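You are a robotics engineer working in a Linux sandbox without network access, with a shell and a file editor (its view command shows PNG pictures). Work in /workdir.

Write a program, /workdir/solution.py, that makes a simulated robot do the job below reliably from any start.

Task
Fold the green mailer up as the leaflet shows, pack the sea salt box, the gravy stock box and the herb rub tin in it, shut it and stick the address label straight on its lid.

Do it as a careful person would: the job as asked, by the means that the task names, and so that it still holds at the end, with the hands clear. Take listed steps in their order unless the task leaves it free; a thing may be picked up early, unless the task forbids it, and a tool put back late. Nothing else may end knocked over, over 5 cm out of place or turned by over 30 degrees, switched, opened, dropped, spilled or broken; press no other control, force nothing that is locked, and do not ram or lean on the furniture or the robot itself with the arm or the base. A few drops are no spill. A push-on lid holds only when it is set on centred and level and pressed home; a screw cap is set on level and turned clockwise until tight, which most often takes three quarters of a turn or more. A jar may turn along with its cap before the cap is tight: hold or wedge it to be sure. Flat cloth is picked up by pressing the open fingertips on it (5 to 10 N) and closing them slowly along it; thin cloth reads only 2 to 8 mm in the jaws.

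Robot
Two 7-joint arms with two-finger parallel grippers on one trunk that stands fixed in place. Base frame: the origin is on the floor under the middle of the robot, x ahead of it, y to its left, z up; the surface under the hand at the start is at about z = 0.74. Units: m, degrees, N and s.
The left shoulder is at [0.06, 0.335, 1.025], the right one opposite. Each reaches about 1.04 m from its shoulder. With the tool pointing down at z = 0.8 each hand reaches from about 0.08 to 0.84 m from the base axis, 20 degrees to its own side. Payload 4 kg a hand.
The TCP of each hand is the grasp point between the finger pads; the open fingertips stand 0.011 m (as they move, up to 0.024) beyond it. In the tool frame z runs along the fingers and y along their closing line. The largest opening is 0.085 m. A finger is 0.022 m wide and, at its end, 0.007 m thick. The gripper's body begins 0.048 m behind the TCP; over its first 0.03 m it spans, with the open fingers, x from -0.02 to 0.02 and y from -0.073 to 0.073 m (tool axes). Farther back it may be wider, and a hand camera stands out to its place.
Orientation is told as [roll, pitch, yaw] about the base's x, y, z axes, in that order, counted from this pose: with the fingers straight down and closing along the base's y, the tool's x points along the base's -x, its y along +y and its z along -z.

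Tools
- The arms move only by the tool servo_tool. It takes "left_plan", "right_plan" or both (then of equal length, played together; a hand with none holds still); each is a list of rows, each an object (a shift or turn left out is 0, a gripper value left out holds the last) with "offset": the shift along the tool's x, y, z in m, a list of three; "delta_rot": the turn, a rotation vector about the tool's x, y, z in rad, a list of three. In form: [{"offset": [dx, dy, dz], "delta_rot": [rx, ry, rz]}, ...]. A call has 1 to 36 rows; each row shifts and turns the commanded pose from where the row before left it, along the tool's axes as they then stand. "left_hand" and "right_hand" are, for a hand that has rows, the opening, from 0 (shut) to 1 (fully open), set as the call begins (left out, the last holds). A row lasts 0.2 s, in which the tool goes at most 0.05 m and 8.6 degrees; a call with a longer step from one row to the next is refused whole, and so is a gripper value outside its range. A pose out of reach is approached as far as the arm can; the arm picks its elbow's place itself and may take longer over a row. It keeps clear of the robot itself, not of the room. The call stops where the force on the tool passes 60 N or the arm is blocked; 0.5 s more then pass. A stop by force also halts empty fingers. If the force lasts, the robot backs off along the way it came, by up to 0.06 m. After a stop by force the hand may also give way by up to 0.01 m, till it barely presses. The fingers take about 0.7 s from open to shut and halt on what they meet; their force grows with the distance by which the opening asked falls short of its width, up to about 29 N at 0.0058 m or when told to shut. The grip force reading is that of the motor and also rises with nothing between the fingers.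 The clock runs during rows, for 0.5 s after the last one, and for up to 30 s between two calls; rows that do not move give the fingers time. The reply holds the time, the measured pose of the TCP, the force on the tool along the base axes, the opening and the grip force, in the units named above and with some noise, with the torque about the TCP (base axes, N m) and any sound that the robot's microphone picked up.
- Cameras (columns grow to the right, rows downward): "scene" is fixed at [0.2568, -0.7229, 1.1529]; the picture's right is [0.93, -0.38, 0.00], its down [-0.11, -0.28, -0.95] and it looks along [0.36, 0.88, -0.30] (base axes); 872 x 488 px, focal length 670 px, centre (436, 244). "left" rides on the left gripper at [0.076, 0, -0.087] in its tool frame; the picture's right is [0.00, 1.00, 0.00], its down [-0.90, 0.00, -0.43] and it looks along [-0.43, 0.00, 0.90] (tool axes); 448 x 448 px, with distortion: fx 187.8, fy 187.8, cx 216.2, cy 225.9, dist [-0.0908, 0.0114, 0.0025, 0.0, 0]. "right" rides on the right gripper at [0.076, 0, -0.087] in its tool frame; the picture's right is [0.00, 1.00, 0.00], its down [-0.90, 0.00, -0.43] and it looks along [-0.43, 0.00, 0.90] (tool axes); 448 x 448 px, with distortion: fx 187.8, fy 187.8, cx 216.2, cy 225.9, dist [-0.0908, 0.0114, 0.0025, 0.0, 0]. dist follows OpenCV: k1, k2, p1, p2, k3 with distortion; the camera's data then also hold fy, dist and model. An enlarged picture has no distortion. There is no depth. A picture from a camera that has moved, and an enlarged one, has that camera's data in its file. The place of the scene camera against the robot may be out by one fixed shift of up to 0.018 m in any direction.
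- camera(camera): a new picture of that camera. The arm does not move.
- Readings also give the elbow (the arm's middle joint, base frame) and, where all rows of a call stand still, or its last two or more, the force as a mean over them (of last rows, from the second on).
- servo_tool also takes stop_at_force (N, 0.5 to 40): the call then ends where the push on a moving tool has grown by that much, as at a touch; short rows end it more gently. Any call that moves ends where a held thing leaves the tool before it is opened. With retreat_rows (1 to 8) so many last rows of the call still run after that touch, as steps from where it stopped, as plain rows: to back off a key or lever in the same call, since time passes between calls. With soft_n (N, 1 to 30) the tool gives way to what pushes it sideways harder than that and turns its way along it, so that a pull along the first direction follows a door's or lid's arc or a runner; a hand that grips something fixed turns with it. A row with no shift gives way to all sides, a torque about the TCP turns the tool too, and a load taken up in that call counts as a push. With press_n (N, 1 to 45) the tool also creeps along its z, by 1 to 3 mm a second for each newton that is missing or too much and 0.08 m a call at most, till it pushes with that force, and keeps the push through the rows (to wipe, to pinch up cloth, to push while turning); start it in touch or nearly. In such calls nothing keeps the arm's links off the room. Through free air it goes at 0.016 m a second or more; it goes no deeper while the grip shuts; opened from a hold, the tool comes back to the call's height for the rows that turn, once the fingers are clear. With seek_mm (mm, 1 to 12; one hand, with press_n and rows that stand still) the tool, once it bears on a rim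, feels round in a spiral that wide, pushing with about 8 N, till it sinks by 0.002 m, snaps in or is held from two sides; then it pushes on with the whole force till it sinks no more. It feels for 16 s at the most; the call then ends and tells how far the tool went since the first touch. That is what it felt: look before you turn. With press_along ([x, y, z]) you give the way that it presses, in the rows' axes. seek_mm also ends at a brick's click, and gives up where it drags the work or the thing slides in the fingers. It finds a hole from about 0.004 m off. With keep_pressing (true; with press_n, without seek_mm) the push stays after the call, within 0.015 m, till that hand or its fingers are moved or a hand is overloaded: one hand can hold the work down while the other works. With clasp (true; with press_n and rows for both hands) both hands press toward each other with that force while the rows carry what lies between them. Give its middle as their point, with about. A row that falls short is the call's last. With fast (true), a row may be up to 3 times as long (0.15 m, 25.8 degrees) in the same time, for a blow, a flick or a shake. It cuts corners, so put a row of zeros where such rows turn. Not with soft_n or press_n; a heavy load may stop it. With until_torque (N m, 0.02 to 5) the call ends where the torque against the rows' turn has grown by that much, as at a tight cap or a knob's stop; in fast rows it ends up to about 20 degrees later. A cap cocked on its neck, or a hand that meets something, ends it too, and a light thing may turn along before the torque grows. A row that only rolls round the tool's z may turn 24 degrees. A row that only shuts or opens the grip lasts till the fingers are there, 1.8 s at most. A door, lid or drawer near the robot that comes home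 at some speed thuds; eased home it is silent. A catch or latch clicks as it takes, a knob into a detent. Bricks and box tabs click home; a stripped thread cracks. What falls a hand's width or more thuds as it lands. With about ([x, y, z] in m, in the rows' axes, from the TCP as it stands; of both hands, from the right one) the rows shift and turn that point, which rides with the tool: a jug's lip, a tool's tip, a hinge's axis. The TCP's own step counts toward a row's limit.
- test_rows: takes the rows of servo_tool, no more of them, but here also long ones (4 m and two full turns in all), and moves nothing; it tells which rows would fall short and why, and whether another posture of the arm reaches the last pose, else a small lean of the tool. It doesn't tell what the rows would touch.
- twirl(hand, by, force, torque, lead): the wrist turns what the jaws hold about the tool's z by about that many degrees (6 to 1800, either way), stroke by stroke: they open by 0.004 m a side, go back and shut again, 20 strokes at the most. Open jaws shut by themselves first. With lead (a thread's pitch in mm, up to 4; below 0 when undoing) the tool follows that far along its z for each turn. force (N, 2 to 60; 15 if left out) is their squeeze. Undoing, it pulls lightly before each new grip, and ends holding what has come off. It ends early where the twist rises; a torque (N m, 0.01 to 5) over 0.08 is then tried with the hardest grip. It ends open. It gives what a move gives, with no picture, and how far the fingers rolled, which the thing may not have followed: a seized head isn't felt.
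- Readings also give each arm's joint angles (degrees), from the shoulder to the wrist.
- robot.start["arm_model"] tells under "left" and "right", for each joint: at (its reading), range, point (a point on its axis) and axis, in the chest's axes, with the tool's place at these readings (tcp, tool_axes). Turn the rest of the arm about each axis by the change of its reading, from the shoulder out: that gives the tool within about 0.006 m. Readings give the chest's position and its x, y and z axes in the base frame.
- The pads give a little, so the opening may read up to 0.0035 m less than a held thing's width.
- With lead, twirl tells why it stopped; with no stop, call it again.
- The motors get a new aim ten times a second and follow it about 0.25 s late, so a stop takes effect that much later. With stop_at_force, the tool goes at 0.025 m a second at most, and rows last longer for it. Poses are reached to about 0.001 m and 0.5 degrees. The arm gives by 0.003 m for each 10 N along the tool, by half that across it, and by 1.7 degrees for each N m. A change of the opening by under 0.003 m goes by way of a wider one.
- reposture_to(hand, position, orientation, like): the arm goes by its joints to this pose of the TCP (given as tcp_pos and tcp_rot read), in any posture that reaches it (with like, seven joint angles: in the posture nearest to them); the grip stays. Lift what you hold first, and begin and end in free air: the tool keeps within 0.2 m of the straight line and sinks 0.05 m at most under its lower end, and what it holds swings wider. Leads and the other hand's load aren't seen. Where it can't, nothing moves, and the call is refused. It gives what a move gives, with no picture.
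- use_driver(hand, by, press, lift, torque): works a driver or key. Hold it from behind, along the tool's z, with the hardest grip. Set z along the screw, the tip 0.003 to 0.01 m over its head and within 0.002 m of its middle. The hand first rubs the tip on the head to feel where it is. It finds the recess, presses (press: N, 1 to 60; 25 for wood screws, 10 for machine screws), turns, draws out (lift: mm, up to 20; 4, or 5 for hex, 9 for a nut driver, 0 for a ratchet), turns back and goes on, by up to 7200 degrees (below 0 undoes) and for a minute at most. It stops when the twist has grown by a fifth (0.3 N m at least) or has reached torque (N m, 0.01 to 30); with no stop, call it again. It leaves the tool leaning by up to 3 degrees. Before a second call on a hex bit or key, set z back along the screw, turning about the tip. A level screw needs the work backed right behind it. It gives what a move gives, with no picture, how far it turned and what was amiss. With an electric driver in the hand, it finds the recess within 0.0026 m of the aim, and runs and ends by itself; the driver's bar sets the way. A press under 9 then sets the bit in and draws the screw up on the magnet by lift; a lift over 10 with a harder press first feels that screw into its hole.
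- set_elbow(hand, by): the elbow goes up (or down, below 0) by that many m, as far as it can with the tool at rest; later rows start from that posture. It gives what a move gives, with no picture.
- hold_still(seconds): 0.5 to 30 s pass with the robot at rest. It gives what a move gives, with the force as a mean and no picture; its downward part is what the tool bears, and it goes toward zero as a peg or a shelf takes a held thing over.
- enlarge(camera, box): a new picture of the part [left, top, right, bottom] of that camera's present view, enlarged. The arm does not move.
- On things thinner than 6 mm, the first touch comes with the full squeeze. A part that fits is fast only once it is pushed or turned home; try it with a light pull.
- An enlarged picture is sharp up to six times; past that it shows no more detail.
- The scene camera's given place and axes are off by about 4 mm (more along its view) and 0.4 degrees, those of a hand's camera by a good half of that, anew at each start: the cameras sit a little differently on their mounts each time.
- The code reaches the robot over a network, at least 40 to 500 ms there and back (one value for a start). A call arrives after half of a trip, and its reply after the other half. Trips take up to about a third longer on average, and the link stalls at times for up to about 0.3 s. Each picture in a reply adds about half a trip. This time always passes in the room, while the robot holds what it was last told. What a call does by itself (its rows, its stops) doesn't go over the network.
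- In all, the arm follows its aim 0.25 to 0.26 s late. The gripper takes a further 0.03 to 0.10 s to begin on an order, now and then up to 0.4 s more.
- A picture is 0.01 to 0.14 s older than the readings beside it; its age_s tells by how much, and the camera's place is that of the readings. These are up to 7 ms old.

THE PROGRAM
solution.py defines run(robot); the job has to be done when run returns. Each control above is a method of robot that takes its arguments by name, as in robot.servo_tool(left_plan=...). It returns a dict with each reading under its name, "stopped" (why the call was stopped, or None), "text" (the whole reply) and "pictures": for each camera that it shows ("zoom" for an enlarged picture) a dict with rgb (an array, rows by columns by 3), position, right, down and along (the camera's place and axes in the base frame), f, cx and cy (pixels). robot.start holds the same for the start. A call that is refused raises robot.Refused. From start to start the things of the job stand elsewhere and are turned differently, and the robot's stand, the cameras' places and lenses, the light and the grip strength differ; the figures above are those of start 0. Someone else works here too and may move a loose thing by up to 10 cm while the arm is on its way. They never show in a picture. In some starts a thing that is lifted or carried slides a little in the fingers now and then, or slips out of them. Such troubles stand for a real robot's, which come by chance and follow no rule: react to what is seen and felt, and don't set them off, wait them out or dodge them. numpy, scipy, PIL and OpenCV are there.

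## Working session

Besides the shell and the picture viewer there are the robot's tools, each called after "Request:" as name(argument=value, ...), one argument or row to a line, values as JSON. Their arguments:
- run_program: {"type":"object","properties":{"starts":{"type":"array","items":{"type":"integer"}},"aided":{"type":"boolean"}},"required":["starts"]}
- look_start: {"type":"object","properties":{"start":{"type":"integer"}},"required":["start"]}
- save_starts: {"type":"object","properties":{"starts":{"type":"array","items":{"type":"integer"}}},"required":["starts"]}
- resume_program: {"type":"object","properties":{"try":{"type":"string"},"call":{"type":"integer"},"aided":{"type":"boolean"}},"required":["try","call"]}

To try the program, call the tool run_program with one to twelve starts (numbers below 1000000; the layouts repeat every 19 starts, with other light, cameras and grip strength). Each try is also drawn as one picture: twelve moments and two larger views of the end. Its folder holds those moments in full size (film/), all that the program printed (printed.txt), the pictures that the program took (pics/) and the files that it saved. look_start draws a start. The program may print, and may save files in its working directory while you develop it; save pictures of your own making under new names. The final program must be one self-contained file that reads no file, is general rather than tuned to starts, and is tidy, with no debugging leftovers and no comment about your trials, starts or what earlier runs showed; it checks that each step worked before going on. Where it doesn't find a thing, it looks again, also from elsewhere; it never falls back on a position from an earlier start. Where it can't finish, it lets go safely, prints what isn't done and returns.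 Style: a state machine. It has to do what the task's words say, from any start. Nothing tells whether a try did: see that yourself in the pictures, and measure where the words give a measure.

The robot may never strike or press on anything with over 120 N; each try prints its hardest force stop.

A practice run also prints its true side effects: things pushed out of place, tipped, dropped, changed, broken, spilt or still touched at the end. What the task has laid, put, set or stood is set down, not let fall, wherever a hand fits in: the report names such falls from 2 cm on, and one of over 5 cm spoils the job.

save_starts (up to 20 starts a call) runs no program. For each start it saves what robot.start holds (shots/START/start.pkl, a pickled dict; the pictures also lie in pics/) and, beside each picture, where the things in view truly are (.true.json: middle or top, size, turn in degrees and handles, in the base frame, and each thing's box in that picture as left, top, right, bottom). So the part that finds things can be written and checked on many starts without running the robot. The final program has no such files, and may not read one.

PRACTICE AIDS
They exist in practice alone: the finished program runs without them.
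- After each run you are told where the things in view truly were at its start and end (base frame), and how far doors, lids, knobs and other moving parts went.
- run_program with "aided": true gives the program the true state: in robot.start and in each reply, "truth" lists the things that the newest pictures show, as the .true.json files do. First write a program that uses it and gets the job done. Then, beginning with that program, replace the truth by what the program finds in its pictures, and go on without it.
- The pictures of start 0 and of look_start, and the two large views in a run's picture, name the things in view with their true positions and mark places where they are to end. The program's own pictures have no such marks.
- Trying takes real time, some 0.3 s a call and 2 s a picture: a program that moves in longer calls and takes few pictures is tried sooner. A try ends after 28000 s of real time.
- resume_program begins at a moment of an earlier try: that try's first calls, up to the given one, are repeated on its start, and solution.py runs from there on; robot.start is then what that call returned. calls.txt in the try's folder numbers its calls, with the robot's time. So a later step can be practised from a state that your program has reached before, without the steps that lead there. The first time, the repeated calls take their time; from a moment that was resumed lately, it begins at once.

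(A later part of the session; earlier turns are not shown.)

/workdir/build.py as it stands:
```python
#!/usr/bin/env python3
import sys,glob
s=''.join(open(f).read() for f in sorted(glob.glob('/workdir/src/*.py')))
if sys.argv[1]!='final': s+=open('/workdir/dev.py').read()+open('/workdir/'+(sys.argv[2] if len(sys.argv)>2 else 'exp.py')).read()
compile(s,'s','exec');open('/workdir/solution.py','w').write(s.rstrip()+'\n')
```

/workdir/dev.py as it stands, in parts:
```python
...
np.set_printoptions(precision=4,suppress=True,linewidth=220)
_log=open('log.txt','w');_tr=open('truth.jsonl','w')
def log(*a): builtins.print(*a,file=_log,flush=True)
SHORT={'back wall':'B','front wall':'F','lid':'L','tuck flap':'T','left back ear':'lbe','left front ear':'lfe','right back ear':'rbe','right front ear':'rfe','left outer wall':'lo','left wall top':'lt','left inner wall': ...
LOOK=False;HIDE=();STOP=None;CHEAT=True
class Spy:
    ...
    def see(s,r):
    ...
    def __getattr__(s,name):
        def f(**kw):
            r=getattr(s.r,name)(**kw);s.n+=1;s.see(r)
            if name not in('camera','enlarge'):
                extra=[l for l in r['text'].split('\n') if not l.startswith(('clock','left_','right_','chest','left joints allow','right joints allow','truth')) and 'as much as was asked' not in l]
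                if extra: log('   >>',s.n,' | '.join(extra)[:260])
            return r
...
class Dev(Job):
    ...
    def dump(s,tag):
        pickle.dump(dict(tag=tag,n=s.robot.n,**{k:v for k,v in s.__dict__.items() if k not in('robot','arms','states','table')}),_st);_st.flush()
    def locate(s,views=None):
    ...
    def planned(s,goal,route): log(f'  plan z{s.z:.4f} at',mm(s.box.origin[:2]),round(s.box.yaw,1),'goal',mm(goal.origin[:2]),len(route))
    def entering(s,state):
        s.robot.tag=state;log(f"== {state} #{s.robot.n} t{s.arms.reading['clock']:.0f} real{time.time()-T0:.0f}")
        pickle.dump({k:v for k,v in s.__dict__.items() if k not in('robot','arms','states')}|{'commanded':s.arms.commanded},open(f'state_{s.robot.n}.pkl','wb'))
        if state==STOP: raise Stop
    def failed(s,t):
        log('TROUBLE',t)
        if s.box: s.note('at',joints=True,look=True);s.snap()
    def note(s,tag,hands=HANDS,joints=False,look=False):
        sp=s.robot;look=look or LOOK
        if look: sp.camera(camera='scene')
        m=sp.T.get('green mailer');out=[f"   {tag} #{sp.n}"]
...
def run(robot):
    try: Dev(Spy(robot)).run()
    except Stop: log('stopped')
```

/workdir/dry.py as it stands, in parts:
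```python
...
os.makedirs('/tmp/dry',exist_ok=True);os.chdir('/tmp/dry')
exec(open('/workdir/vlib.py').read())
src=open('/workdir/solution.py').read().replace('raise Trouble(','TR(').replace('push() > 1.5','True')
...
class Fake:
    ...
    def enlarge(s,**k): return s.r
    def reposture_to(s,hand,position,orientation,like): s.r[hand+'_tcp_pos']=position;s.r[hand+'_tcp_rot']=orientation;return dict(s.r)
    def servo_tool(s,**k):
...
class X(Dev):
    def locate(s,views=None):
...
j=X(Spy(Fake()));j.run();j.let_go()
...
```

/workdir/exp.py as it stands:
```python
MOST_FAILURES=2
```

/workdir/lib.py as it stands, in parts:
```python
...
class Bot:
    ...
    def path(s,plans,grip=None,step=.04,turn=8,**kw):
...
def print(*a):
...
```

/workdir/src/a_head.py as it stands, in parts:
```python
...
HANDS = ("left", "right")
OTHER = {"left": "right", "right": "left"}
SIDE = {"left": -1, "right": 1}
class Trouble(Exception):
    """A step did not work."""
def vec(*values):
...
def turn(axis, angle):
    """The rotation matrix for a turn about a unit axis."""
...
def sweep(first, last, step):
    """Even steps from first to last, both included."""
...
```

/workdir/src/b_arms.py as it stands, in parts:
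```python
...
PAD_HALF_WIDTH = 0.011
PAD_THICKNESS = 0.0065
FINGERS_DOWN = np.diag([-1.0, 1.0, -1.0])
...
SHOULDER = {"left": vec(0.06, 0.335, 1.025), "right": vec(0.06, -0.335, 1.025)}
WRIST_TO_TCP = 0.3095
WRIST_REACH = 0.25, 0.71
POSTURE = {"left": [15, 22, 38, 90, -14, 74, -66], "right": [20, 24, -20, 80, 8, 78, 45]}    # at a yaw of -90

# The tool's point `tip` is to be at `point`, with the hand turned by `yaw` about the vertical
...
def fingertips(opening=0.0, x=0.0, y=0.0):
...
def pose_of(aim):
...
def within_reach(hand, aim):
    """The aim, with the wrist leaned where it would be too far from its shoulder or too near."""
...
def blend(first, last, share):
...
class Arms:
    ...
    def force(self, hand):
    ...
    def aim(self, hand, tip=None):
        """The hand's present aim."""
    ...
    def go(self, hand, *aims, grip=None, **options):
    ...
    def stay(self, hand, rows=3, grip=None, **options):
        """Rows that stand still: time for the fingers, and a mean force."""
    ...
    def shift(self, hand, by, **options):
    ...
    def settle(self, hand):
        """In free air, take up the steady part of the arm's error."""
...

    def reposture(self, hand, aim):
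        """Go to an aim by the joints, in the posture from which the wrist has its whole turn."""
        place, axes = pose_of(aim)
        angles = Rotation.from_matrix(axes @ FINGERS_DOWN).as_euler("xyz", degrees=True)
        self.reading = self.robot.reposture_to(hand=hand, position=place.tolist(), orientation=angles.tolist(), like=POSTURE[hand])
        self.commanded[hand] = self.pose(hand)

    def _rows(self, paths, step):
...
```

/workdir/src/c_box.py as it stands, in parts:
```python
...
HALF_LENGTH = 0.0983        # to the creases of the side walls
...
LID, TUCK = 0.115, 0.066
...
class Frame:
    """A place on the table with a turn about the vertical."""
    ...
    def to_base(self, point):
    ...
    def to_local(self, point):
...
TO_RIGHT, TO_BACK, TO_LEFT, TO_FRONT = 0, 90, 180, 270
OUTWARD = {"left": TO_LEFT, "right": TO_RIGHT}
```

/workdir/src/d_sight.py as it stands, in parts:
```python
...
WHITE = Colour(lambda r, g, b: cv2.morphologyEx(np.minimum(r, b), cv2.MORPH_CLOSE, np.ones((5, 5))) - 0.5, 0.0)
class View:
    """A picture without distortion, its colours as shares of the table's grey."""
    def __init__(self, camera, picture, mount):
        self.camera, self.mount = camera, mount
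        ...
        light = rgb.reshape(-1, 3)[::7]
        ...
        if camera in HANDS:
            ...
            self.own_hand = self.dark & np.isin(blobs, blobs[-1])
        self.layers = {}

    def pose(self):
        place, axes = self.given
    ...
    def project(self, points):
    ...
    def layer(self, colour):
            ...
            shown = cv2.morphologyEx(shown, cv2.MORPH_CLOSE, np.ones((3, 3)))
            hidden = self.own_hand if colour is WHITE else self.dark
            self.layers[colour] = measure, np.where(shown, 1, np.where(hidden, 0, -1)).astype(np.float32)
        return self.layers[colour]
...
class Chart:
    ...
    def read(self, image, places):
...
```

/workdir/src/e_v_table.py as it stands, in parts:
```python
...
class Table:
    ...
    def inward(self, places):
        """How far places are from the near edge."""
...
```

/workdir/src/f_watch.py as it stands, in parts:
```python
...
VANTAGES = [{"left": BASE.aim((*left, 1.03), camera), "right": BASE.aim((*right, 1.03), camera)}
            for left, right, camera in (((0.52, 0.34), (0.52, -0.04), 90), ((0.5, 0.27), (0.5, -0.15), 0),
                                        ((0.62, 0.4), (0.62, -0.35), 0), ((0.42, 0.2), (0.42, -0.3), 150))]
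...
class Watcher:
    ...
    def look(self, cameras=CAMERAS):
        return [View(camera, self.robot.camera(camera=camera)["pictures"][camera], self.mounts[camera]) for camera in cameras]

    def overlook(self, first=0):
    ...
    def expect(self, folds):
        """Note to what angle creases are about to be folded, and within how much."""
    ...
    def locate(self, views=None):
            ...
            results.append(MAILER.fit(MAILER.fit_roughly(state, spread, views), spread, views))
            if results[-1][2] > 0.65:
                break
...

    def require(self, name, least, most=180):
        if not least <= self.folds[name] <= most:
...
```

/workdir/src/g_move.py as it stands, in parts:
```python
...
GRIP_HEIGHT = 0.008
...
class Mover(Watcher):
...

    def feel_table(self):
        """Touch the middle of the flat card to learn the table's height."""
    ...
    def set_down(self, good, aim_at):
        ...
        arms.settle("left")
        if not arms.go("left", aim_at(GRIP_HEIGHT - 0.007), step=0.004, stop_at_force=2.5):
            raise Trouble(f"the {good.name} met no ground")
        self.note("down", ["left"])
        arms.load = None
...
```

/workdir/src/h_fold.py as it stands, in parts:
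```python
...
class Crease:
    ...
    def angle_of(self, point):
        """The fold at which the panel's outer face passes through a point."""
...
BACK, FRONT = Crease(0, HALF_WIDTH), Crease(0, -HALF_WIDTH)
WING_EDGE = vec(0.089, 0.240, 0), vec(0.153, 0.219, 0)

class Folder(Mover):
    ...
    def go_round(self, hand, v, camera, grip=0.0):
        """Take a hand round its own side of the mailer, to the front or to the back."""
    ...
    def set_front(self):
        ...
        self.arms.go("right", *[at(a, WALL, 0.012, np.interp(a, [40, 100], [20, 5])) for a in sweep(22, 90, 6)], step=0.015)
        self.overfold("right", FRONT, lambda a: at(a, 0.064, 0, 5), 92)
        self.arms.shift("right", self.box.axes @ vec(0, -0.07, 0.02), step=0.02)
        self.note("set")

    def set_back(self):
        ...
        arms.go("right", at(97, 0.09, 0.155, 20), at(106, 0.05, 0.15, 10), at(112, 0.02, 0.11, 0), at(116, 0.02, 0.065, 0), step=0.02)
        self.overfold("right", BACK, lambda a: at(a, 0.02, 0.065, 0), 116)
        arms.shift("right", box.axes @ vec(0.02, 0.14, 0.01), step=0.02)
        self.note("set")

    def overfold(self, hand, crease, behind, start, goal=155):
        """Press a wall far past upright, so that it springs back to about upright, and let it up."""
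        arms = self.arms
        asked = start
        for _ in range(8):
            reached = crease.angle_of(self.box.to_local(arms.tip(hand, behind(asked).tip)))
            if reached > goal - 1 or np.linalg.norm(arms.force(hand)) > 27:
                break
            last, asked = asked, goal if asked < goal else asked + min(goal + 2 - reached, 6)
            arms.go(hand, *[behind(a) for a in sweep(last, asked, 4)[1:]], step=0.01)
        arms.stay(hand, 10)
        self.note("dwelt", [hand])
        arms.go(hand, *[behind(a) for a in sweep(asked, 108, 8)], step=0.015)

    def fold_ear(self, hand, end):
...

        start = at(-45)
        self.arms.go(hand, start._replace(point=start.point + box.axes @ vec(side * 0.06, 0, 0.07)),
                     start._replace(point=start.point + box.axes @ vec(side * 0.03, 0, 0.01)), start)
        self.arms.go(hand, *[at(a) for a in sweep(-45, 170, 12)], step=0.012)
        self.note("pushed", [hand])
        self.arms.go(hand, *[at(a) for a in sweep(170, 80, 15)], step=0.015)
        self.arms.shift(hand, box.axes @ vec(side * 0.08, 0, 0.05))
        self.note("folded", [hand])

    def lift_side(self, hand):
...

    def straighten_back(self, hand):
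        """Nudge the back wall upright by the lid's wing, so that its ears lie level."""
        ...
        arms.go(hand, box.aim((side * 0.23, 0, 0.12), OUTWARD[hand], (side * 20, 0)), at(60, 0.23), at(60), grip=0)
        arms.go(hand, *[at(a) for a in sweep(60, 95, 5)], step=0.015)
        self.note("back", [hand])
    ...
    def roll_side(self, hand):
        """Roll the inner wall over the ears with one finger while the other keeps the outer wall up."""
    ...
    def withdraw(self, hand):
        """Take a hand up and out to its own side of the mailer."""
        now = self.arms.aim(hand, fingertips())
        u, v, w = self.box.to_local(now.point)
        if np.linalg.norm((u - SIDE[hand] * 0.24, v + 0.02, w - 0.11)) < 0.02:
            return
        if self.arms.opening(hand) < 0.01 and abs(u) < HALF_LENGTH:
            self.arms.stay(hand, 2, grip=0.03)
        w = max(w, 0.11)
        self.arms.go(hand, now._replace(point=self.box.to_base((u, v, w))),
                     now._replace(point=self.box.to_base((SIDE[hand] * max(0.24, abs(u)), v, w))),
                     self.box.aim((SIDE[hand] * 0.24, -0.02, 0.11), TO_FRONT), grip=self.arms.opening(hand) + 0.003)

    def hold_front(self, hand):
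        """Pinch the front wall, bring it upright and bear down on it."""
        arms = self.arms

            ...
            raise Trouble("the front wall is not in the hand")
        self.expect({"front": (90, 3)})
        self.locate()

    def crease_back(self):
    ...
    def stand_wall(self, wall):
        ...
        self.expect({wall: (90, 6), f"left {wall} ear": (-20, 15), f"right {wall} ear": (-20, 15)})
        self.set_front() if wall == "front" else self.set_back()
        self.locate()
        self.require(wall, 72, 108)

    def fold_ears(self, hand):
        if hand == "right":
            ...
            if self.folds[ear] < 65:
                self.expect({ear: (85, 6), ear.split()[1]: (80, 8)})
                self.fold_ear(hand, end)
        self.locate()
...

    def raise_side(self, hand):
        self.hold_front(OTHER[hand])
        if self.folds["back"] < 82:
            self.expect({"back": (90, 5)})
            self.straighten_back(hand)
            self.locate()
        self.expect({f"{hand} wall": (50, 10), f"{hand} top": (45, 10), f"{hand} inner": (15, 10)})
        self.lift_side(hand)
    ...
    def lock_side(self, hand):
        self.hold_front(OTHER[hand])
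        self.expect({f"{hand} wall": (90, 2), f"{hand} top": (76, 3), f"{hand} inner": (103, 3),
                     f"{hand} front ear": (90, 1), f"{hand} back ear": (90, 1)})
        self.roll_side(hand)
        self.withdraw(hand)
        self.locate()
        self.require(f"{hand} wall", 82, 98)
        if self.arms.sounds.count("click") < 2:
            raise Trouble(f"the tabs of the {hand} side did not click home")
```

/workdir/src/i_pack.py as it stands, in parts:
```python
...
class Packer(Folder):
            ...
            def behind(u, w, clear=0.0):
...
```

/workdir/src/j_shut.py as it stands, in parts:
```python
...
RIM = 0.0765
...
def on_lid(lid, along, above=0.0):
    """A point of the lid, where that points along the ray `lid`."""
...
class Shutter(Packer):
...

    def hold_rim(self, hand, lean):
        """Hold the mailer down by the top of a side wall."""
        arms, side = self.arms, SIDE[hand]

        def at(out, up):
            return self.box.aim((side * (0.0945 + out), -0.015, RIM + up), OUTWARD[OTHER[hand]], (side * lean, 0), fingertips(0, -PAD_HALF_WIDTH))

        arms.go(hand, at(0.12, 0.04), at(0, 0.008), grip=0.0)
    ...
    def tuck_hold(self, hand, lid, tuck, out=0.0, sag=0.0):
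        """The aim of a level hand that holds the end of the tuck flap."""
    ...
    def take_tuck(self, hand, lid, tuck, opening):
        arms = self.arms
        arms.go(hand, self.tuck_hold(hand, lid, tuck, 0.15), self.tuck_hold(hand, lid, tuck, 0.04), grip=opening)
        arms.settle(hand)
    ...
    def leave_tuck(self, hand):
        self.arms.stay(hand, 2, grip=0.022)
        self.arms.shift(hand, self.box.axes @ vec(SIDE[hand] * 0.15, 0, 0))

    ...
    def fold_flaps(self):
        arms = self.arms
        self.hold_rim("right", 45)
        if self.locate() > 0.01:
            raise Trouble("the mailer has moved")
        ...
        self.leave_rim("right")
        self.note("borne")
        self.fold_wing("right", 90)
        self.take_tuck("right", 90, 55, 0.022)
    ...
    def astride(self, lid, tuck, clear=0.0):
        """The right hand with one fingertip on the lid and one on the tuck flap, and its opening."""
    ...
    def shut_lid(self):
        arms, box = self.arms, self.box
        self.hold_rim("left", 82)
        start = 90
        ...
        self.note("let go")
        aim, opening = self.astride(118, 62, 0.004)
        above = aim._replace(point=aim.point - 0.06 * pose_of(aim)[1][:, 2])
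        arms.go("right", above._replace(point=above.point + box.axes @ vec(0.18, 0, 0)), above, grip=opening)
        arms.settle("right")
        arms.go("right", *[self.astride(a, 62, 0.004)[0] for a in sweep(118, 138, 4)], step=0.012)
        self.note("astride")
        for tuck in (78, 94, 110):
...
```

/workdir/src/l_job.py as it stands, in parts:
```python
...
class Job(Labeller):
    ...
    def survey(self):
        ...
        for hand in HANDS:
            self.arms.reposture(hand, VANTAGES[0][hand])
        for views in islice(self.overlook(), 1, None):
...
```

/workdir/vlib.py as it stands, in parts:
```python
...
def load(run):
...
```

View /workdir/m0.png

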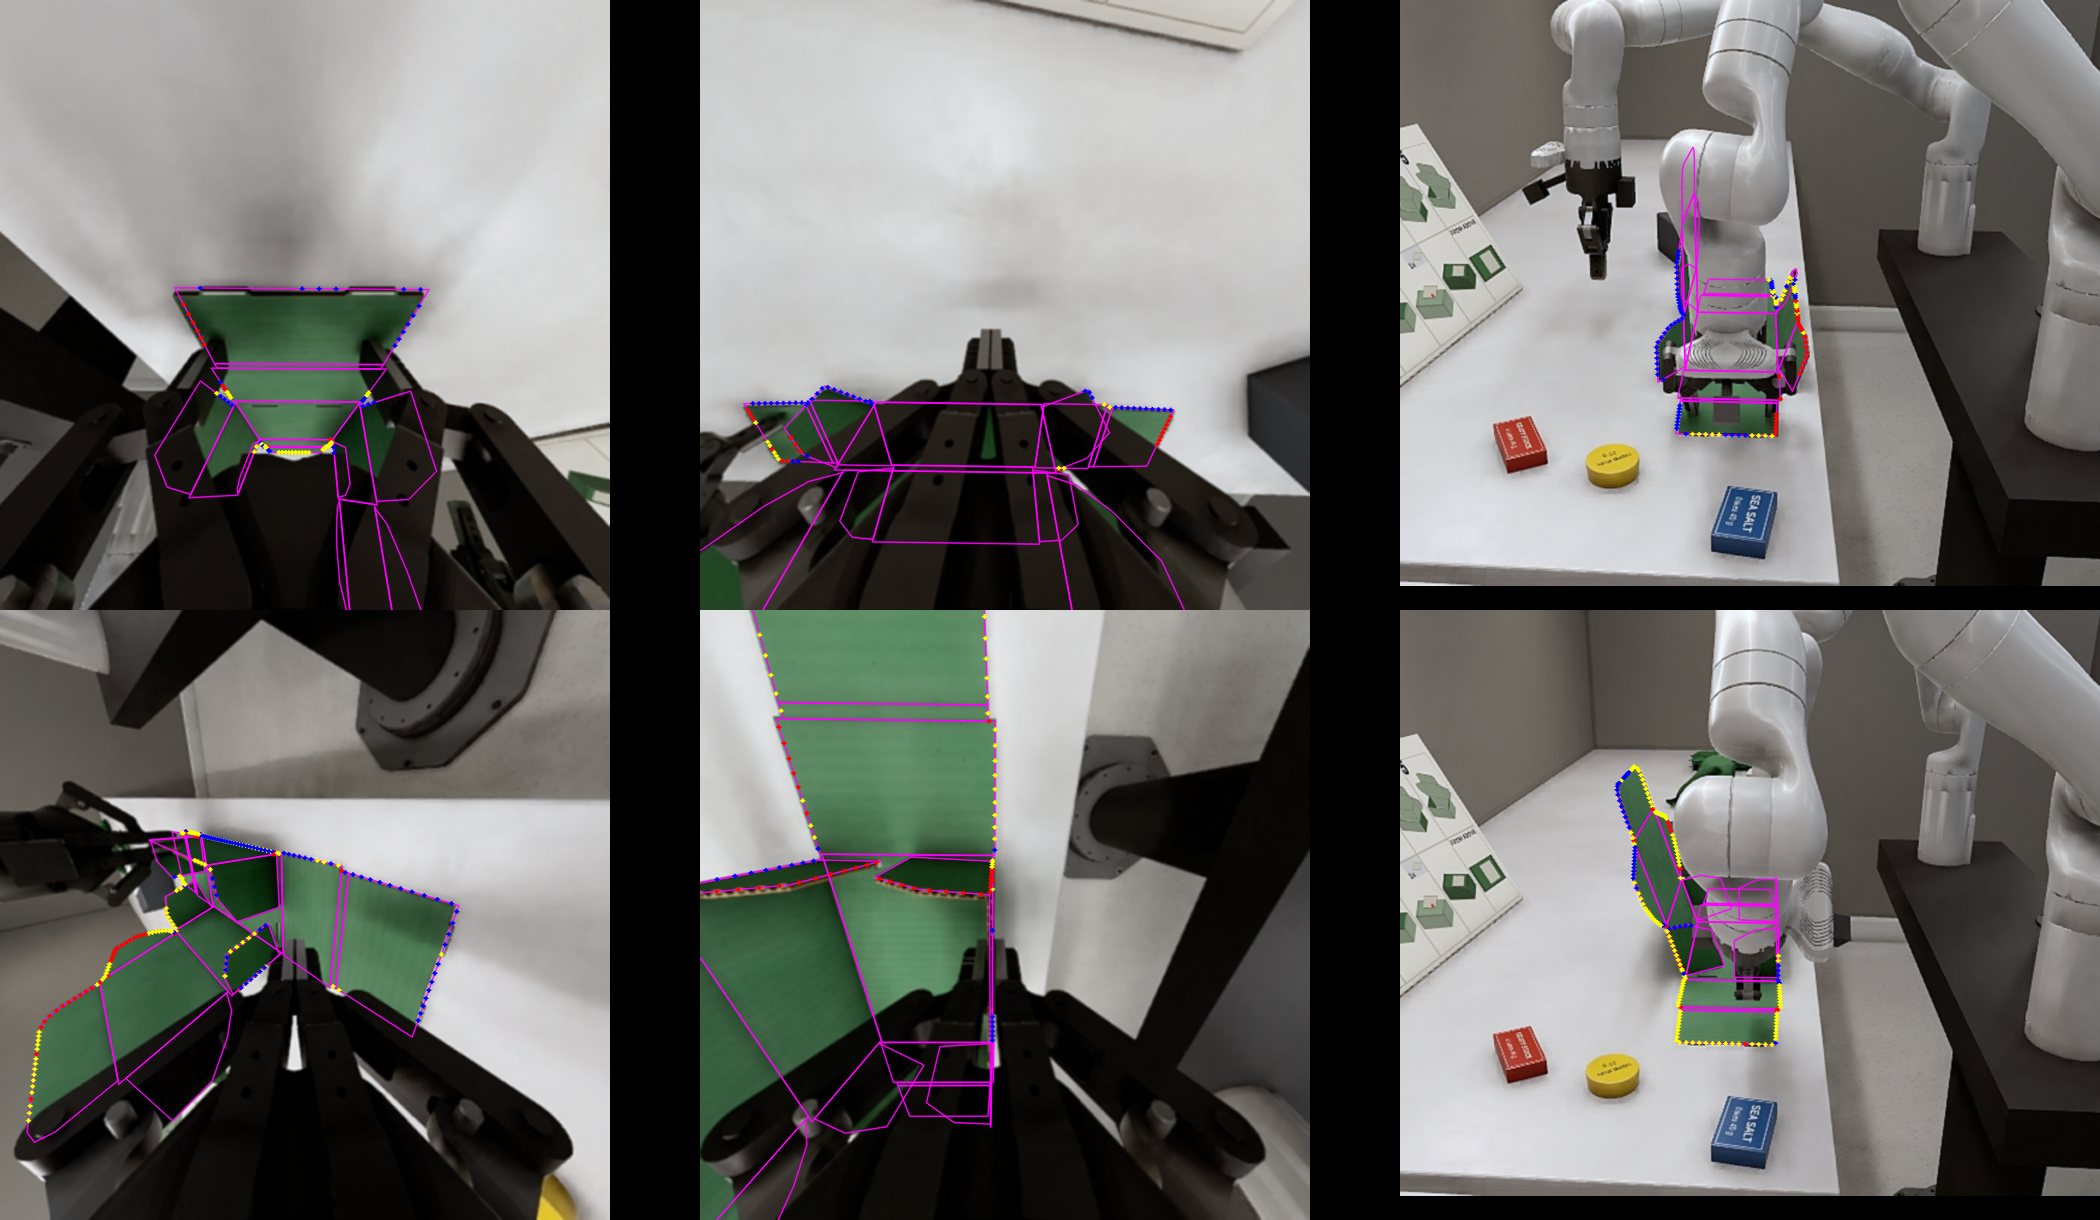

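```bash
cd /workdir; cat > /tmp/p1.py <<'E'
exec(open('/workdir/vlib.py').read())
sys.path.insert(0,'/workdir');import ik
class W(Labeller):
    def __init__(s,x,y): s.box=Frame(x,y,.74,-90)
def rim(w,hand,lean):
    side=SIDE[hand];return w.box.aim((side*.0945,-.015,RIM),OUTWARD[OTHER[hand]],(side*lean,0))
def wing(w,hand,lv): return w.box.aim((SIDE[hand]*.09,.03,.136),TO_BACK,(SIDE[hand]*80,lv))
def follow(h,q,aims):
    out=[];last=None
    for a in aims:
        a=within_reach(h,a)
        for b in ([a] if last is None else [blend(last,a._replace(tip=last.tip),k) for k in np.linspace(0,1,9)[1:]]):
            q,e,ea=ik.ik(h,q,*pose_of(b),it=6 if last else 40)
        last=a;out.append((q.round().astype(int).tolist(),round(e*1e3),round(ik.fk(h,q)[3][3][2],2)))
    return out
for x,y in ((.385,-.05),(.385,.15),(.5,-.05),(.5,.15)):
    w=W(x,y);print('box',x,y)
    h='left';A=[w.box.aim((-.28,-.02,.3),TO_LEFT),w.tuck_hold(h,90,0,.15),w.tuck_hold(h,90,0),w.tuck_hold(h,90,115),wing(w,h,0),rim(w,h,82)]
    for o in follow(h,POSTURE[h],A): print('  L',str(o).replace(' ',''))
    h='right';A=[w.box.aim((.28,-.02,.3),TO_LEFT),rim(w,h,45),wing(w,h,0),w.tuck_hold(h,90,55),w.tuck_hold(h,145,65),w.astride(138,80)[0],w.astride(165,110)[0]]
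    for o in follow(h,POSTURE[h],A): print('  R',str(o).replace(' ',''))
E
python3 /tmp/p1.py
```

```text
box 0.385 -0.05
  L ([47,1,30,102,-1,77,-107],0,np.float64(1.45))
  L ([-12,56,16,111,-71,107,-9],0,np.float64(1.26))
  L ([-1,54,1,118,-88,91,-8],0,np.float64(1.27))
  L ([-2,61,1,121,-87,90,117],0,np.float64(1.23))
  L ([-3,58,4,122,-85,84,90],0,np.float64(1.25))
  L ([-12,71,-5,125,-83,75,175],0,np.float64(1.16))
  R ([-11,0,-11,103,0,77,90],0,np.float64(1.45))
  R ([-24,39,-20,131,-63,36,158],0,np.float64(1.35))
  R ([-23,58,-2,118,-67,80,85],0,np.float64(1.25))
  R ([-18,56,0,119,-72,92,50],0,np.float64(1.26))
  R ([-25,72,-2,129,-67,80,138],0,np.float64(1.16))
  R ([57,33,31,97,-24,66,-107],0,np.float64(1.38))
  R ([79,28,34,124,-6,22,-134],0,np.float64(1.4))
box 0.385 0.15
  L ([21,1,41,102,-1,77,-70],0,np.float64(1.45))
  L ([-37,61,12,88,-55,117,-19],3,np.float64(1.23))
  L ([-28,56,2,107,-62,100,-15],0,np.float64(1.26))
  L ([-38,62,-10,110,-56,88,103],0,np.float64(1.22))
  L ([-32,59,3,109,-56,89,81],0,np.float64(1.24))
  L ([-45,69,-8,111,-47,77,175],0,np.float64(1.17))
  R ([16,9,-20,94,3,78,54],0,np.float64(1.44))
  R ([-13,57,-59,125,-50,-6,120],0,np.float64(1.26))
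  R ([-34,92,-70,120,-63,7,76],0,np.float64(1.02))
  R ([-9,62,-31,119,-96,63,56],0,np.float64(1.22))
  R ([14,72,-5,131,-105,92,143],0,np.float64(1.15))
  R ([65,50,28,63,-29,81,-127],0,np.float64(1.29))
  R ([83,43,27,89,-4,43,-151],0,np.float64(1.33))
box 0.5 -0.05
  L ([32,17,26,84,-8,81,-96],0,np.float64(1.43))
  L ([-18,61,0,88,-74,99,-30],0,np.float64(1.23))
  L ([-3,59,-2,94,-87,89,-27],0,np.float64(1.24))
  L ([-2,63,-1,99,-88,90,97],0,np.float64(1.21))
  L ([-2,61,4,100,-84,85,71],0,np.float64(1.23))
  L ([-6,69,0,105,-83,83,174],0,np.float64(1.18))
  R ([-8,16,-11,85,3,80,87],0,np.float64(1.43))
  R ([-23,46,-23,110,-46,41,134],0,np.float64(1.32))
  R ([-20,62,-5,96,-69,84,67],0,np.float64(1.22))
  R ([-15,60,-1,97,-77,94,32],0,np.float64(1.24))
  R ([-18,69,-2,110,-72,89,119],0,np.float64(1.18))
  R ([49,45,36,76,-29,78,-100],0,np.float64(1.32))
  R ([62,34,30,109,-13,27,-117],0,np.float64(1.37))
box 0.5 0.15
  L ([7,18,29,84,-8,81,-68],0,np.float64(1.43))
  L ([-36,69,1,65,-64,116,-40],0,np.float64(1.18))
  L ([-24,62,-1,84,-70,102,-32],0,np.float64(1.22))
  L ([-29,66,-7,89,-64,95,89],0,np.float64(1.2))
  L ([-25,64,3,88,-63,96,66],0,np.float64(1.21))
  L ([-34,71,-6,92,-55,87,162],0,np.float64(1.16))
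  R ([18,22,-12,76,4,82,61],0,np.float64(1.42))
  R ([-4,52,-37,105,-45,21,114],0,np.float64(1.29))
  R ([-4,63,-18,99,-85,64,70],0,np.float64(1.22))
  R ([5,60,-8,98,-96,80,34],0,np.float64(1.24))
  R ([13,69,0,112,-102,90,120],0,np.float64(1.18))
  R ([53,63,33,34,-36,96,-125],0,np.float64(1.21))
  R ([71,50,28,76,-10,48,-138],0,np.float64(1.3))
```

```bash
cd /workdir; cp -r src bak/src_063; python3 - <<'E'
import re
def sub(f,a,b,n=1):
    s=open('src/'+f).read();assert s.count(a)>=1,(f,a);open('src/'+f,'w').write(s.replace(a,b) if n==0 else s.replace(a,b,n))
# postures
sub('b_arms.py','''POSTURE = {"left": [15, 22, 38, 90, -14, 74, -66], "right": [20, 24, -20, 80, 8, 78, 45]}    # at a yaw of -90
''','''# Joint angles with the elbow up and the wrist far from its stops: for fingers that point down, and inward.
UPRIGHT = {"left": [15, 22, 30, 90, -10, 74, -66], "right": [10, 22, -15, 85, 5, 78, 60]}
LEVEL = {"left": [-20, 55, 3, 100, -72, 100, -20], "right": [-12, 55, -5, 105, -80, 80, 75]}
''')
sub('b_arms.py','''    def reposture(self, hand, aim):
        """Go to an aim by the joints, in the posture from which the wrist has its whole turn."""
        place, axes = pose_of(aim)
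        angles = Rotation.from_matrix(axes @ FINGERS_DOWN).as_euler("xyz", degrees=True)
        self.reading = self.robot.reposture_to(hand=hand, position=place.tolist(), orientation=angles.tolist(), like=POSTURE[hand])
        self.commanded[hand] = self.pose(hand)
''','''    def reposture(self, hand, aim, posture):
        """Go to an aim by the joints."""
        place, axes = pose_of(within_reach(hand, aim))
        angles = Rotation.from_matrix(axes @ FINGERS_DOWN).as_euler("xyz", degrees=True)
        self.reading = self.robot.reposture_to(hand=hand, position=place.tolist(), orientation=angles.tolist(), like=posture[hand])
        self.commanded[hand] = self.pose(hand)

    def twisted(self, hand):
        """Whether the elbow has sunk or the wrist has turned over."""
        joints = self.reading[hand + "_joint angles"]
        return self.reading[hand + "_elbow"][2] < 1.22 or joints[5] < 0 or abs(joints[4]) > 100

    def balls(self, hand):
        """Middles and radii of balls that cover the light parts of an arm."""
        place, axes = self.pose(hand)
        wrist, elbow = place - WRIST_TO_TCP * axes[:, 2], vec(*self.reading[hand + "_elbow"])
        links = (place - 0.13 * axes[:, 2], wrist, 0.055), (wrist, elbow, 0.095), (elbow, SHOULDER[hand], 0.08)
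        balls = [(a + (b - a) * share, radius) for a, b, radius in links for share in np.linspace(0, 1, 8)]
        return balls + [(place + axes @ (0.08, 0, -0.14), 0.05)]
''')
sub('l_job.py','self.arms.reposture(hand, VANTAGES[0][hand])','self.arms.reposture(hand, VANTAGES[0][hand], UPRIGHT)')
# arm mask
sub('d_sight.py','''        self.layers = {}

''','''        self.behind_arms = np.zeros(self.dark.shape, np.uint8)
        self.layers = {}

    def mask(self, balls, farthest):
        """Note what the balls hide that are nearer than the given point."""
        eye, axes = self.pose()
        for middle, radius in balls:
            depth = (middle - eye) @ axes[:, 2]
            if radius + 0.02 < depth and np.linalg.norm(middle - eye) < np.linalg.norm(farthest - eye) + 0.08:
                cv2.circle(self.behind_arms, self.project(middle).astype(int).tolist(), int(self.lens[0, 0] * radius / depth), 1, -1)

''')
sub('d_sight.py','''            hidden = self.own_hand if colour is WHITE else self.dark
''','''            hidden = self.own_hand if colour is WHITE else self.dark | (self.behind_arms > 0)
''')
sub('f_watch.py','''        return [View(camera, self.robot.camera(camera=camera)["pictures"][camera], self.mounts[camera]) for camera in cameras]
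''','''        views = [View(camera, self.robot.camera(camera=camera)["pictures"][camera], self.mounts[camera]) for camera in cameras]
        for view, hand in product(views, HANDS):
            if self.box and view.camera != hand:
                view.mask(self.arms.balls(hand), self.box.origin)
        return views
''')
sub('f_watch.py','if results[-1][2] > 0.65:','if results[-1][2] > 0.6:')
sub('f_watch.py','''    def require(self''','''    def fix(self, folds):
        """Note creases that are held at a known angle."""
        for name, angle in folds.items():
            self.folds[name], self.fold_spreads[name] = angle, 0
            self.unfolded.pop(name, None)

    def require(self''')
# set down
sub('g_move.py','''        if not arms.go("left", aim_at(GRIP_HEIGHT - 0.007), step=0.004, stop_at_force=2.5):
            raise Trouble(f"the {good.name} met no ground")
''','''        arms.go("left", aim_at(GRIP_HEIGHT - 0.0015), step=0.004, stop_at_force=6)
''')
sub('g_move.py','''    def feel_table(self):''','''    def change_posture(self, hand, posture):
        """High up on its own side of the mailer, bring an arm into the upright or the level posture."""
        arms, side = self.arms, SIDE[hand]
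        now = arms.aim(hand, fingertips())
        u, v, w = self.box.to_local(now.point)
        arms.go(hand, now._replace(point=self.box.to_base((side * max(0.22, side * u), v, max(w, 0.13)))),
                now._replace(point=self.box.to_base((side * 0.22, 0.03, 0.31))))
        camera = TO_BACK if (hand, posture) == ("right", LEVEL) else TO_LEFT
        arms.reposture(hand, self.box.aim((side * 0.2, 0.03, 0.31), camera, (side * 80 * (posture == LEVEL), 0)), posture)

    def feel_table(self):''')
# overfold
sub('h_fold.py','''        self.overfold("right", FRONT, lambda a: at(a, 0.064, 0, 5), 92)
        self.arms.shift("right", self.box.axes @ vec(0, -0.07, 0.02), step=0.02)
        self.note("set")''','''        self.overfold("right", FRONT, lambda a: at(a, 0.064, 0, 5), 92, 155)
        self.arms.shift("right", self.box.axes @ vec(0, -0.07, 0.02), step=0.02)''')
sub('h_fold.py','''lambda a: at(a, 0.02, 0.065, 0), 116)
        arms.shift("right", box.axes @ vec(0.02, 0.14, 0.01), step=0.02)
        self.note("set")''','''lambda a: at(a, 0.02, 0.065, 0), 116, 161)
        arms.shift("right", box.axes @ vec(0.02, 0.14, 0.01), step=0.02)''')
sub('h_fold.py','''start, goal=155):''','''start, goal):''')
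sub('h_fold.py','''        asked = start
        for _ in range(8):
            reached = crease.angle_of(self.box.to_local(arms.tip(hand, behind(asked).tip)))
            if reached > goal - 1 or np.linalg.norm(arms.force(hand)) > 27:
                break
            last, asked = asked, goal if asked < goal else asked + min(goal + 2 - reached, 6)
            arms.go(hand, *[behind(a) for a in sweep(last, asked, 4)[1:]], step=0.01)
        arms.stay(hand, 10)
        self.note("dwelt", [hand])
''','''        goal += 4 * self.failures
        asked, more = start, goal - start
        for _ in range(6):
            arms.go(hand, *[behind(a) for a in sweep(asked, asked + more, 4)[1:]], *[behind(asked + more)] * 4, step=0.01)
            asked += more
            reached = crease.angle_of(self.box.to_local(arms.tip(hand, behind(asked).tip)))
            self.note(f"asked {asked:.0f} reached {reached:.0f}", [hand])
            more = min(goal + 1 - reached, 6)
            if more < 2 or np.linalg.norm(arms.force(hand)) > 33:
                break
''')
sub('h_fold.py','''        start = at(-45)
        self.arms.go(hand, start._replace(point=start.point + box.axes @ vec(side * 0.06, 0, 0.07)),
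                     start._replace(point=start.point + box.axes @ vec(side * 0.03, 0, 0.01)), start)
        self.arms.go(hand, *[at(a) for a in sweep(-45, 170, 12)], step=0.012)
''','''        self.arms.go(hand, *[at(-30)._replace(point=box.to_base((side * u, end * 0.125, w))) for u, w in ((0.185, 0.08), (0.12, 0.016))])
        self.arms.go(hand, *[at(a) for a in sweep(-30, 170, 12)], step=0.012)
''')
sub('h_fold.py','''        self.note("folded", [hand])
''','')
sub('h_fold.py','''    def straighten_back(self, hand):''','''    def straighten_back(self, hand, goal):''')
sub('h_fold.py','sweep(60, 95, 5)','sweep(60, goal, 5)')
sub('h_fold.py','''        u, v, w = self.box.to_local(now.point)
        if np.linalg.norm((u - SIDE[hand] * 0.24, v + 0.02, w - 0.11)) < 0.02:
            return
        if self.arms.opening(hand) < 0.01 and abs(u) < HALF_LENGTH:
            self.arms.stay(hand, 2, grip=0.03)
        w = max(w, 0.11)
        self.arms.go(hand, now._replace(point=self.box.to_base((u, v, w))),
                     now._replace(point=self.box.to_base((SIDE[hand] * max(0.24, abs(u)), v, w))),
                     self.box.aim((SIDE[hand] * 0.24, -0.02, 0.11), TO_FRONT), grip=self.arms.opening(hand) + 0.003)
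''','''        u, v, w = self.box.to_local(now.point)
        rest = self.box.aim((SIDE[hand] * 0.24, -0.02, 0.11), TO_FRONT)
        if np.linalg.norm(now.point - rest.point) > 0.02:
            if self.arms.opening(hand) < 0.01 and abs(u) < HALF_LENGTH:
                self.arms.stay(hand, 2, grip=0.03)
            w = max(w, 0.11)
            self.arms.go(hand, now._replace(point=self.box.to_base((u, v, w))),
                         now._replace(point=self.box.to_base((SIDE[hand] * max(0.24, abs(u)), v, w))),
                         rest, grip=self.arms.opening(hand) + 0.003)
        if self.arms.twisted(hand):
            self.change_posture(hand, UPRIGHT)
            self.arms.go(hand, rest)
''')
sub('h_fold.py','''        self.expect({"front": (90, 3)})
        self.locate()
''','''        self.fix({"front": 90})
        self.locate()
''')
sub('h_fold.py','''        self.set_front() if wall == "front" else self.set_back()
        self.locate()
        self.require(wall, 72, 108)
''','''        self.set_front() if wall == "front" else self.set_back()
        self.go_round("right", 0.12, TO_FRONT)
        self.locate()
        self.require(wall, 86 if wall == "back" and not self.failures else 72, 108)
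''')
sub('h_fold.py','''                self.expect({ear: (85, 6), ear.split()[1]: (80, 8)})
''','''                wall = "back" if end > 0 else "front"
                self.expect({ear: (85, 4)} | ({wall: (78, 8)} if self.fold_spreads[wall] else {}))
''')
sub('h_fold.py','''        if self.folds["back"] < 82:
            self.expect({"back": (90, 5)})
            self.straighten_back(hand)
            self.locate()
        self.expect(''','''        self.upright_back(hand)
        self.expect(''')
sub('h_fold.py','''    def raise_side(self, hand):''','''    def upright_back(self, hand):
        for goal in (94, 98):
            if self.folds["back"] < 86:
                self.expect({"back": (89, 4)})
                self.straighten_back(hand, goal)
                self.locate()

    def raise_side(self, hand):''')
sub('h_fold.py','''        self.expect({f"{hand} wall": (90, 2), f"{hand} top": (76, 3), f"{hand} inner": (103, 3),
                     f"{hand} front ear": (90, 1), f"{hand} back ear": (90, 1)})
        self.roll_side(hand)
        self.withdraw(hand)
        self.locate()
        self.require(f"{hand} wall", 82, 98)
        if self.arms.sounds.count("click") < 2:
            raise Trouble(f"the tabs of the {hand} side did not click home")
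''','''        self.upright_back(hand)
        self.expect({f"{hand} wall": (55, 10), f"{hand} top": (45, 10), f"{hand} inner": (65, 15)})
        self.roll_side(hand)
        if self.arms.sounds.count("click") < 2:
            raise Trouble(f"the tabs of the {hand} side did not click home")
        self.fix({f"{hand} {part}": angle for part, angle in LOCKED.items()})
        self.withdraw(hand)
        self.locate()
''')
sub('h_fold.py','''WING_EDGE = ''','''LOCKED = {"wall": 90, "top": 81, "inner": 98, "front ear": 90, "back ear": 90}
WING_EDGE = ''')
# lid
sub('j_shut.py','''    def hold_rim(self, hand, lean):
        """Hold the mailer down by the top of a side wall."""
        arms, side = self.arms, SIDE[hand]

        def at(out, up):
            return self.box.aim((side * (0.0945 + out), -0.015, RIM + up), OUTWARD[OTHER[hand]], (side * lean, 0), fingertips(0, -PAD_HALF_WIDTH))
''','''    def hold_rim(self, hand, camera, lean):
        """Hold the mailer down by the top of a side wall."""
        arms, side = self.arms, SIDE[hand]
        up = pose_of(self.box.aim((0, 0, 0), camera, (side * lean, 0)))[1][2]
        tip = fingertips(0, *-np.sign(up[:2].round(2)) * (PAD_HALF_WIDTH, PAD_THICKNESS))

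        def at(out, up):
            return self.box.aim((side * (0.0945 + out), -0.015, RIM + up), camera, (side * lean, 0), tip)
''')
sub('j_shut.py','''self.tuck_hold(hand, lid, tuck, 0.15), self.tuck_hold(hand, lid, tuck, 0.04)''','''self.tuck_hold(hand, lid, tuck, 0.11), self.tuck_hold(hand, lid, tuck, 0.04)''')
sub('j_shut.py','''        self.arms.shift(hand, self.box.axes @ vec(SIDE[hand] * 0.15, 0, 0))''','''        self.arms.shift(hand, self.box.axes @ vec(SIDE[hand] * 0.12, 0, 0))''')
sub('j_shut.py','''        self.hold_rim("right", 45)
        if self.locate()''','''        self.change_posture("left", LEVEL)
        self.hold_rim("right", TO_LEFT, 30)
        if self.locate()''')
sub('j_shut.py','''        self.note("borne")
''','''        self.change_posture("right", LEVEL)
        self.note("borne")
''')
sub('j_shut.py','self.hold_rim("left", 82)','self.hold_rim("left", 25, 82)')
sub('j_shut.py','''        aim, opening = self.astride(118, 62, 0.004)
        above = aim._replace(point=aim.point - 0.06 * pose_of(aim)[1][:, 2])
        arms.go("right", above._replace(point=above.point + box.axes @ vec(0.18, 0, 0)), above, grip=opening)
        arms.settle("right")
        arms.go("right", *[self.astride(a, 62, 0.004)[0] for a in sweep(118, 138, 4)], step=0.012)
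''','''        self.change_posture("right", UPRIGHT)
        aim, opening = self.astride(138, 62, 0.004)

        def nearing(lid, along):
            return aim._replace(point=aim.point + box.axes @ (on_lid(lid, along) - on_lid(138, LID - 0.048)))

        arms.go("right", box.aim((0.15, 0, 0.28), TO_RIGHT), nearing(105, LID + 0.04), grip=opening)
        arms.settle("right")
        arms.go("right", *[nearing(a, np.interp(a, [108, 138], [LID - 0.012, LID - 0.048])) for a in sweep(108, 138, 4)], step=0.012)
''')
E
python3 - <<'E'
s=open('/workdir/dev.py').read()
s=s.replace("""            r=getattr(s.r,name)(**kw);s.n+=1;s.see(r)
""","""            r=getattr(s.r,name)(**kw);s.n+=1;s.see(r)
            if name not in('camera','enlarge'): builtins.print(s.n,name[:5],*[str(np.round(r[h+'_joint angles']).astype(int).tolist()).replace(' ','')+f" {r[h+'_elbow'][2]:.2f}" for h in HANDS],s.tag,file=_jt,flush=True)
""").replace("_log=open(","_jt=open('joints.txt','w');_log=open(")
s=s.replace("pickle.dump(dict(tag=tag,n=s.robot.n,","pickle.dump(dict(tag=tag,n=s.robot.n,reading={k:v for k,v in s.arms.reading.items() if k.startswith(HANDS)},")
s=s.replace("""        if state==STOP: raise Stop
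""","""        if state==STOP: raise Stop
    def resume(s,run,n,state):
        d=pickle.load(open(f'/workdir/runs/{run}/state_{n}.pkl','rb'));s.arms.commanded=d.pop('commanded');s.__dict__.update(d);s.robot.n=n;s.failures=0
        names=list(s.states);s.first=state=[x for x in names if x.startswith(state)][0]
        for x in names[:names.index(state)]: s.states[x]=lambda:None
        s.skip=names[:names.index(state)]
""").replace("""    def entering(s,state):
""","""    skip=()
    def entering(s,state):
        if state in s.skip: return
""")
s=s.replace("""    try: Dev(Spy(robot)).run()
""","""    j=Dev(Spy(robot))
    if RESUME: j.resume(*RESUME)
    try: j.run()
""").replace("STOP=None;","STOP=None;RESUME=None;")
open('/workdir/dev.py','w').write(s)
E
./build.py dev && sed -i "s/def reposture_to(s,hand,position,orientation,like)/def reposture_to(s,hand,position,orientation,like=0)/" dry.py && time python3 dry.py 5 2>&1 | tail -8
```

```text
The label is not seen lying straight on the lid.
The mailer is folded, packed, shut and labelled.
== find the things #0 t0 real0 == slide the blank to the table's edge #14 t15 real2   plan z0.7400 at [585,111] 117.1 goal [433,125] 35   plan z0.7400 at [507,168] 191.1 goal [433,125] 19   plan z0.7400 at [433,125] 270.0 goal [433,125] 1 == crease the back wall #55 t75 real3 == crease the front wall #70 t107 real3 == stand the front wall up #81 t129 real3 == stand the back wall up #92 t153 real3 == fold the right ears in #105 t189 real3 == fold the left ears in #120 t218 real3 == raise the left side #136 t261 real3 == lock the left side #149 t295 real3 == raise the right side #165 t324 real3 == lock the right side #182 t374 real3 == pack the sea salt box #199 t407 real3 == pack the herb rub tin #229 t448 real3 == pack the gravy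 stock box #257 t483 real4 == fold the lid's flaps #282 t511 real4 == shut the lid #318 t578 real4 == bring the mailer within reach of the label #342 t627 real4 == peel the label #347 t632 real5 == lay the label on the lid #361 t648 real5 == press the label down #378 t674 real5  80 [0.4326 0.125  0.74  ]
real	0m5.794s
user	0m5.709s
sys	0m0.239s
```

```bash
cd /workdir; cat > ed.py <<'E'
def sub(f,a,b,n=1):
    import glob
    f=glob.glob('/workdir/src/'+f+'*')[0];s=open(f).read();assert s.count(a)>=1,(f,a);assert n==0 or s.count(a)==1,('many',f,a);open(f,'w').write(s.replace(a,b))
def between(f,a,z,b):
    "replace from a up to (not including) z"
    import glob
    f=glob.glob('/workdir/src/'+f+'*')[0];s=open(f).read();i=s.index(a);k=s.index(z,i) if z else len(s);open(f,'w').write(s[:i]+b+s[k:])
E
python3 - <<'E'
from ed import *
sub('j_','''        self.change_posture("left", LEVEL)
        self.hold_rim("right", TO_LEFT, 30)
        if self.locate() > 0.01:
            raise Trouble("the mailer has moved")
''','''        self.hold_rim("right", TO_FRONT, 25)
        if self.locate() > 0.01:
            raise Trouble("the mailer has moved")
        self.change_posture("left", LEVEL)
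''')
sub('j_','-0.015, RIM + up','-0.03, RIM + up')
E
./build.py dev && python3 dry.py 5 2>&1 | head -2
```

```text
The label is not seen lying straight on the lid.
The mailer is folded, packed, shut and labelled.
```

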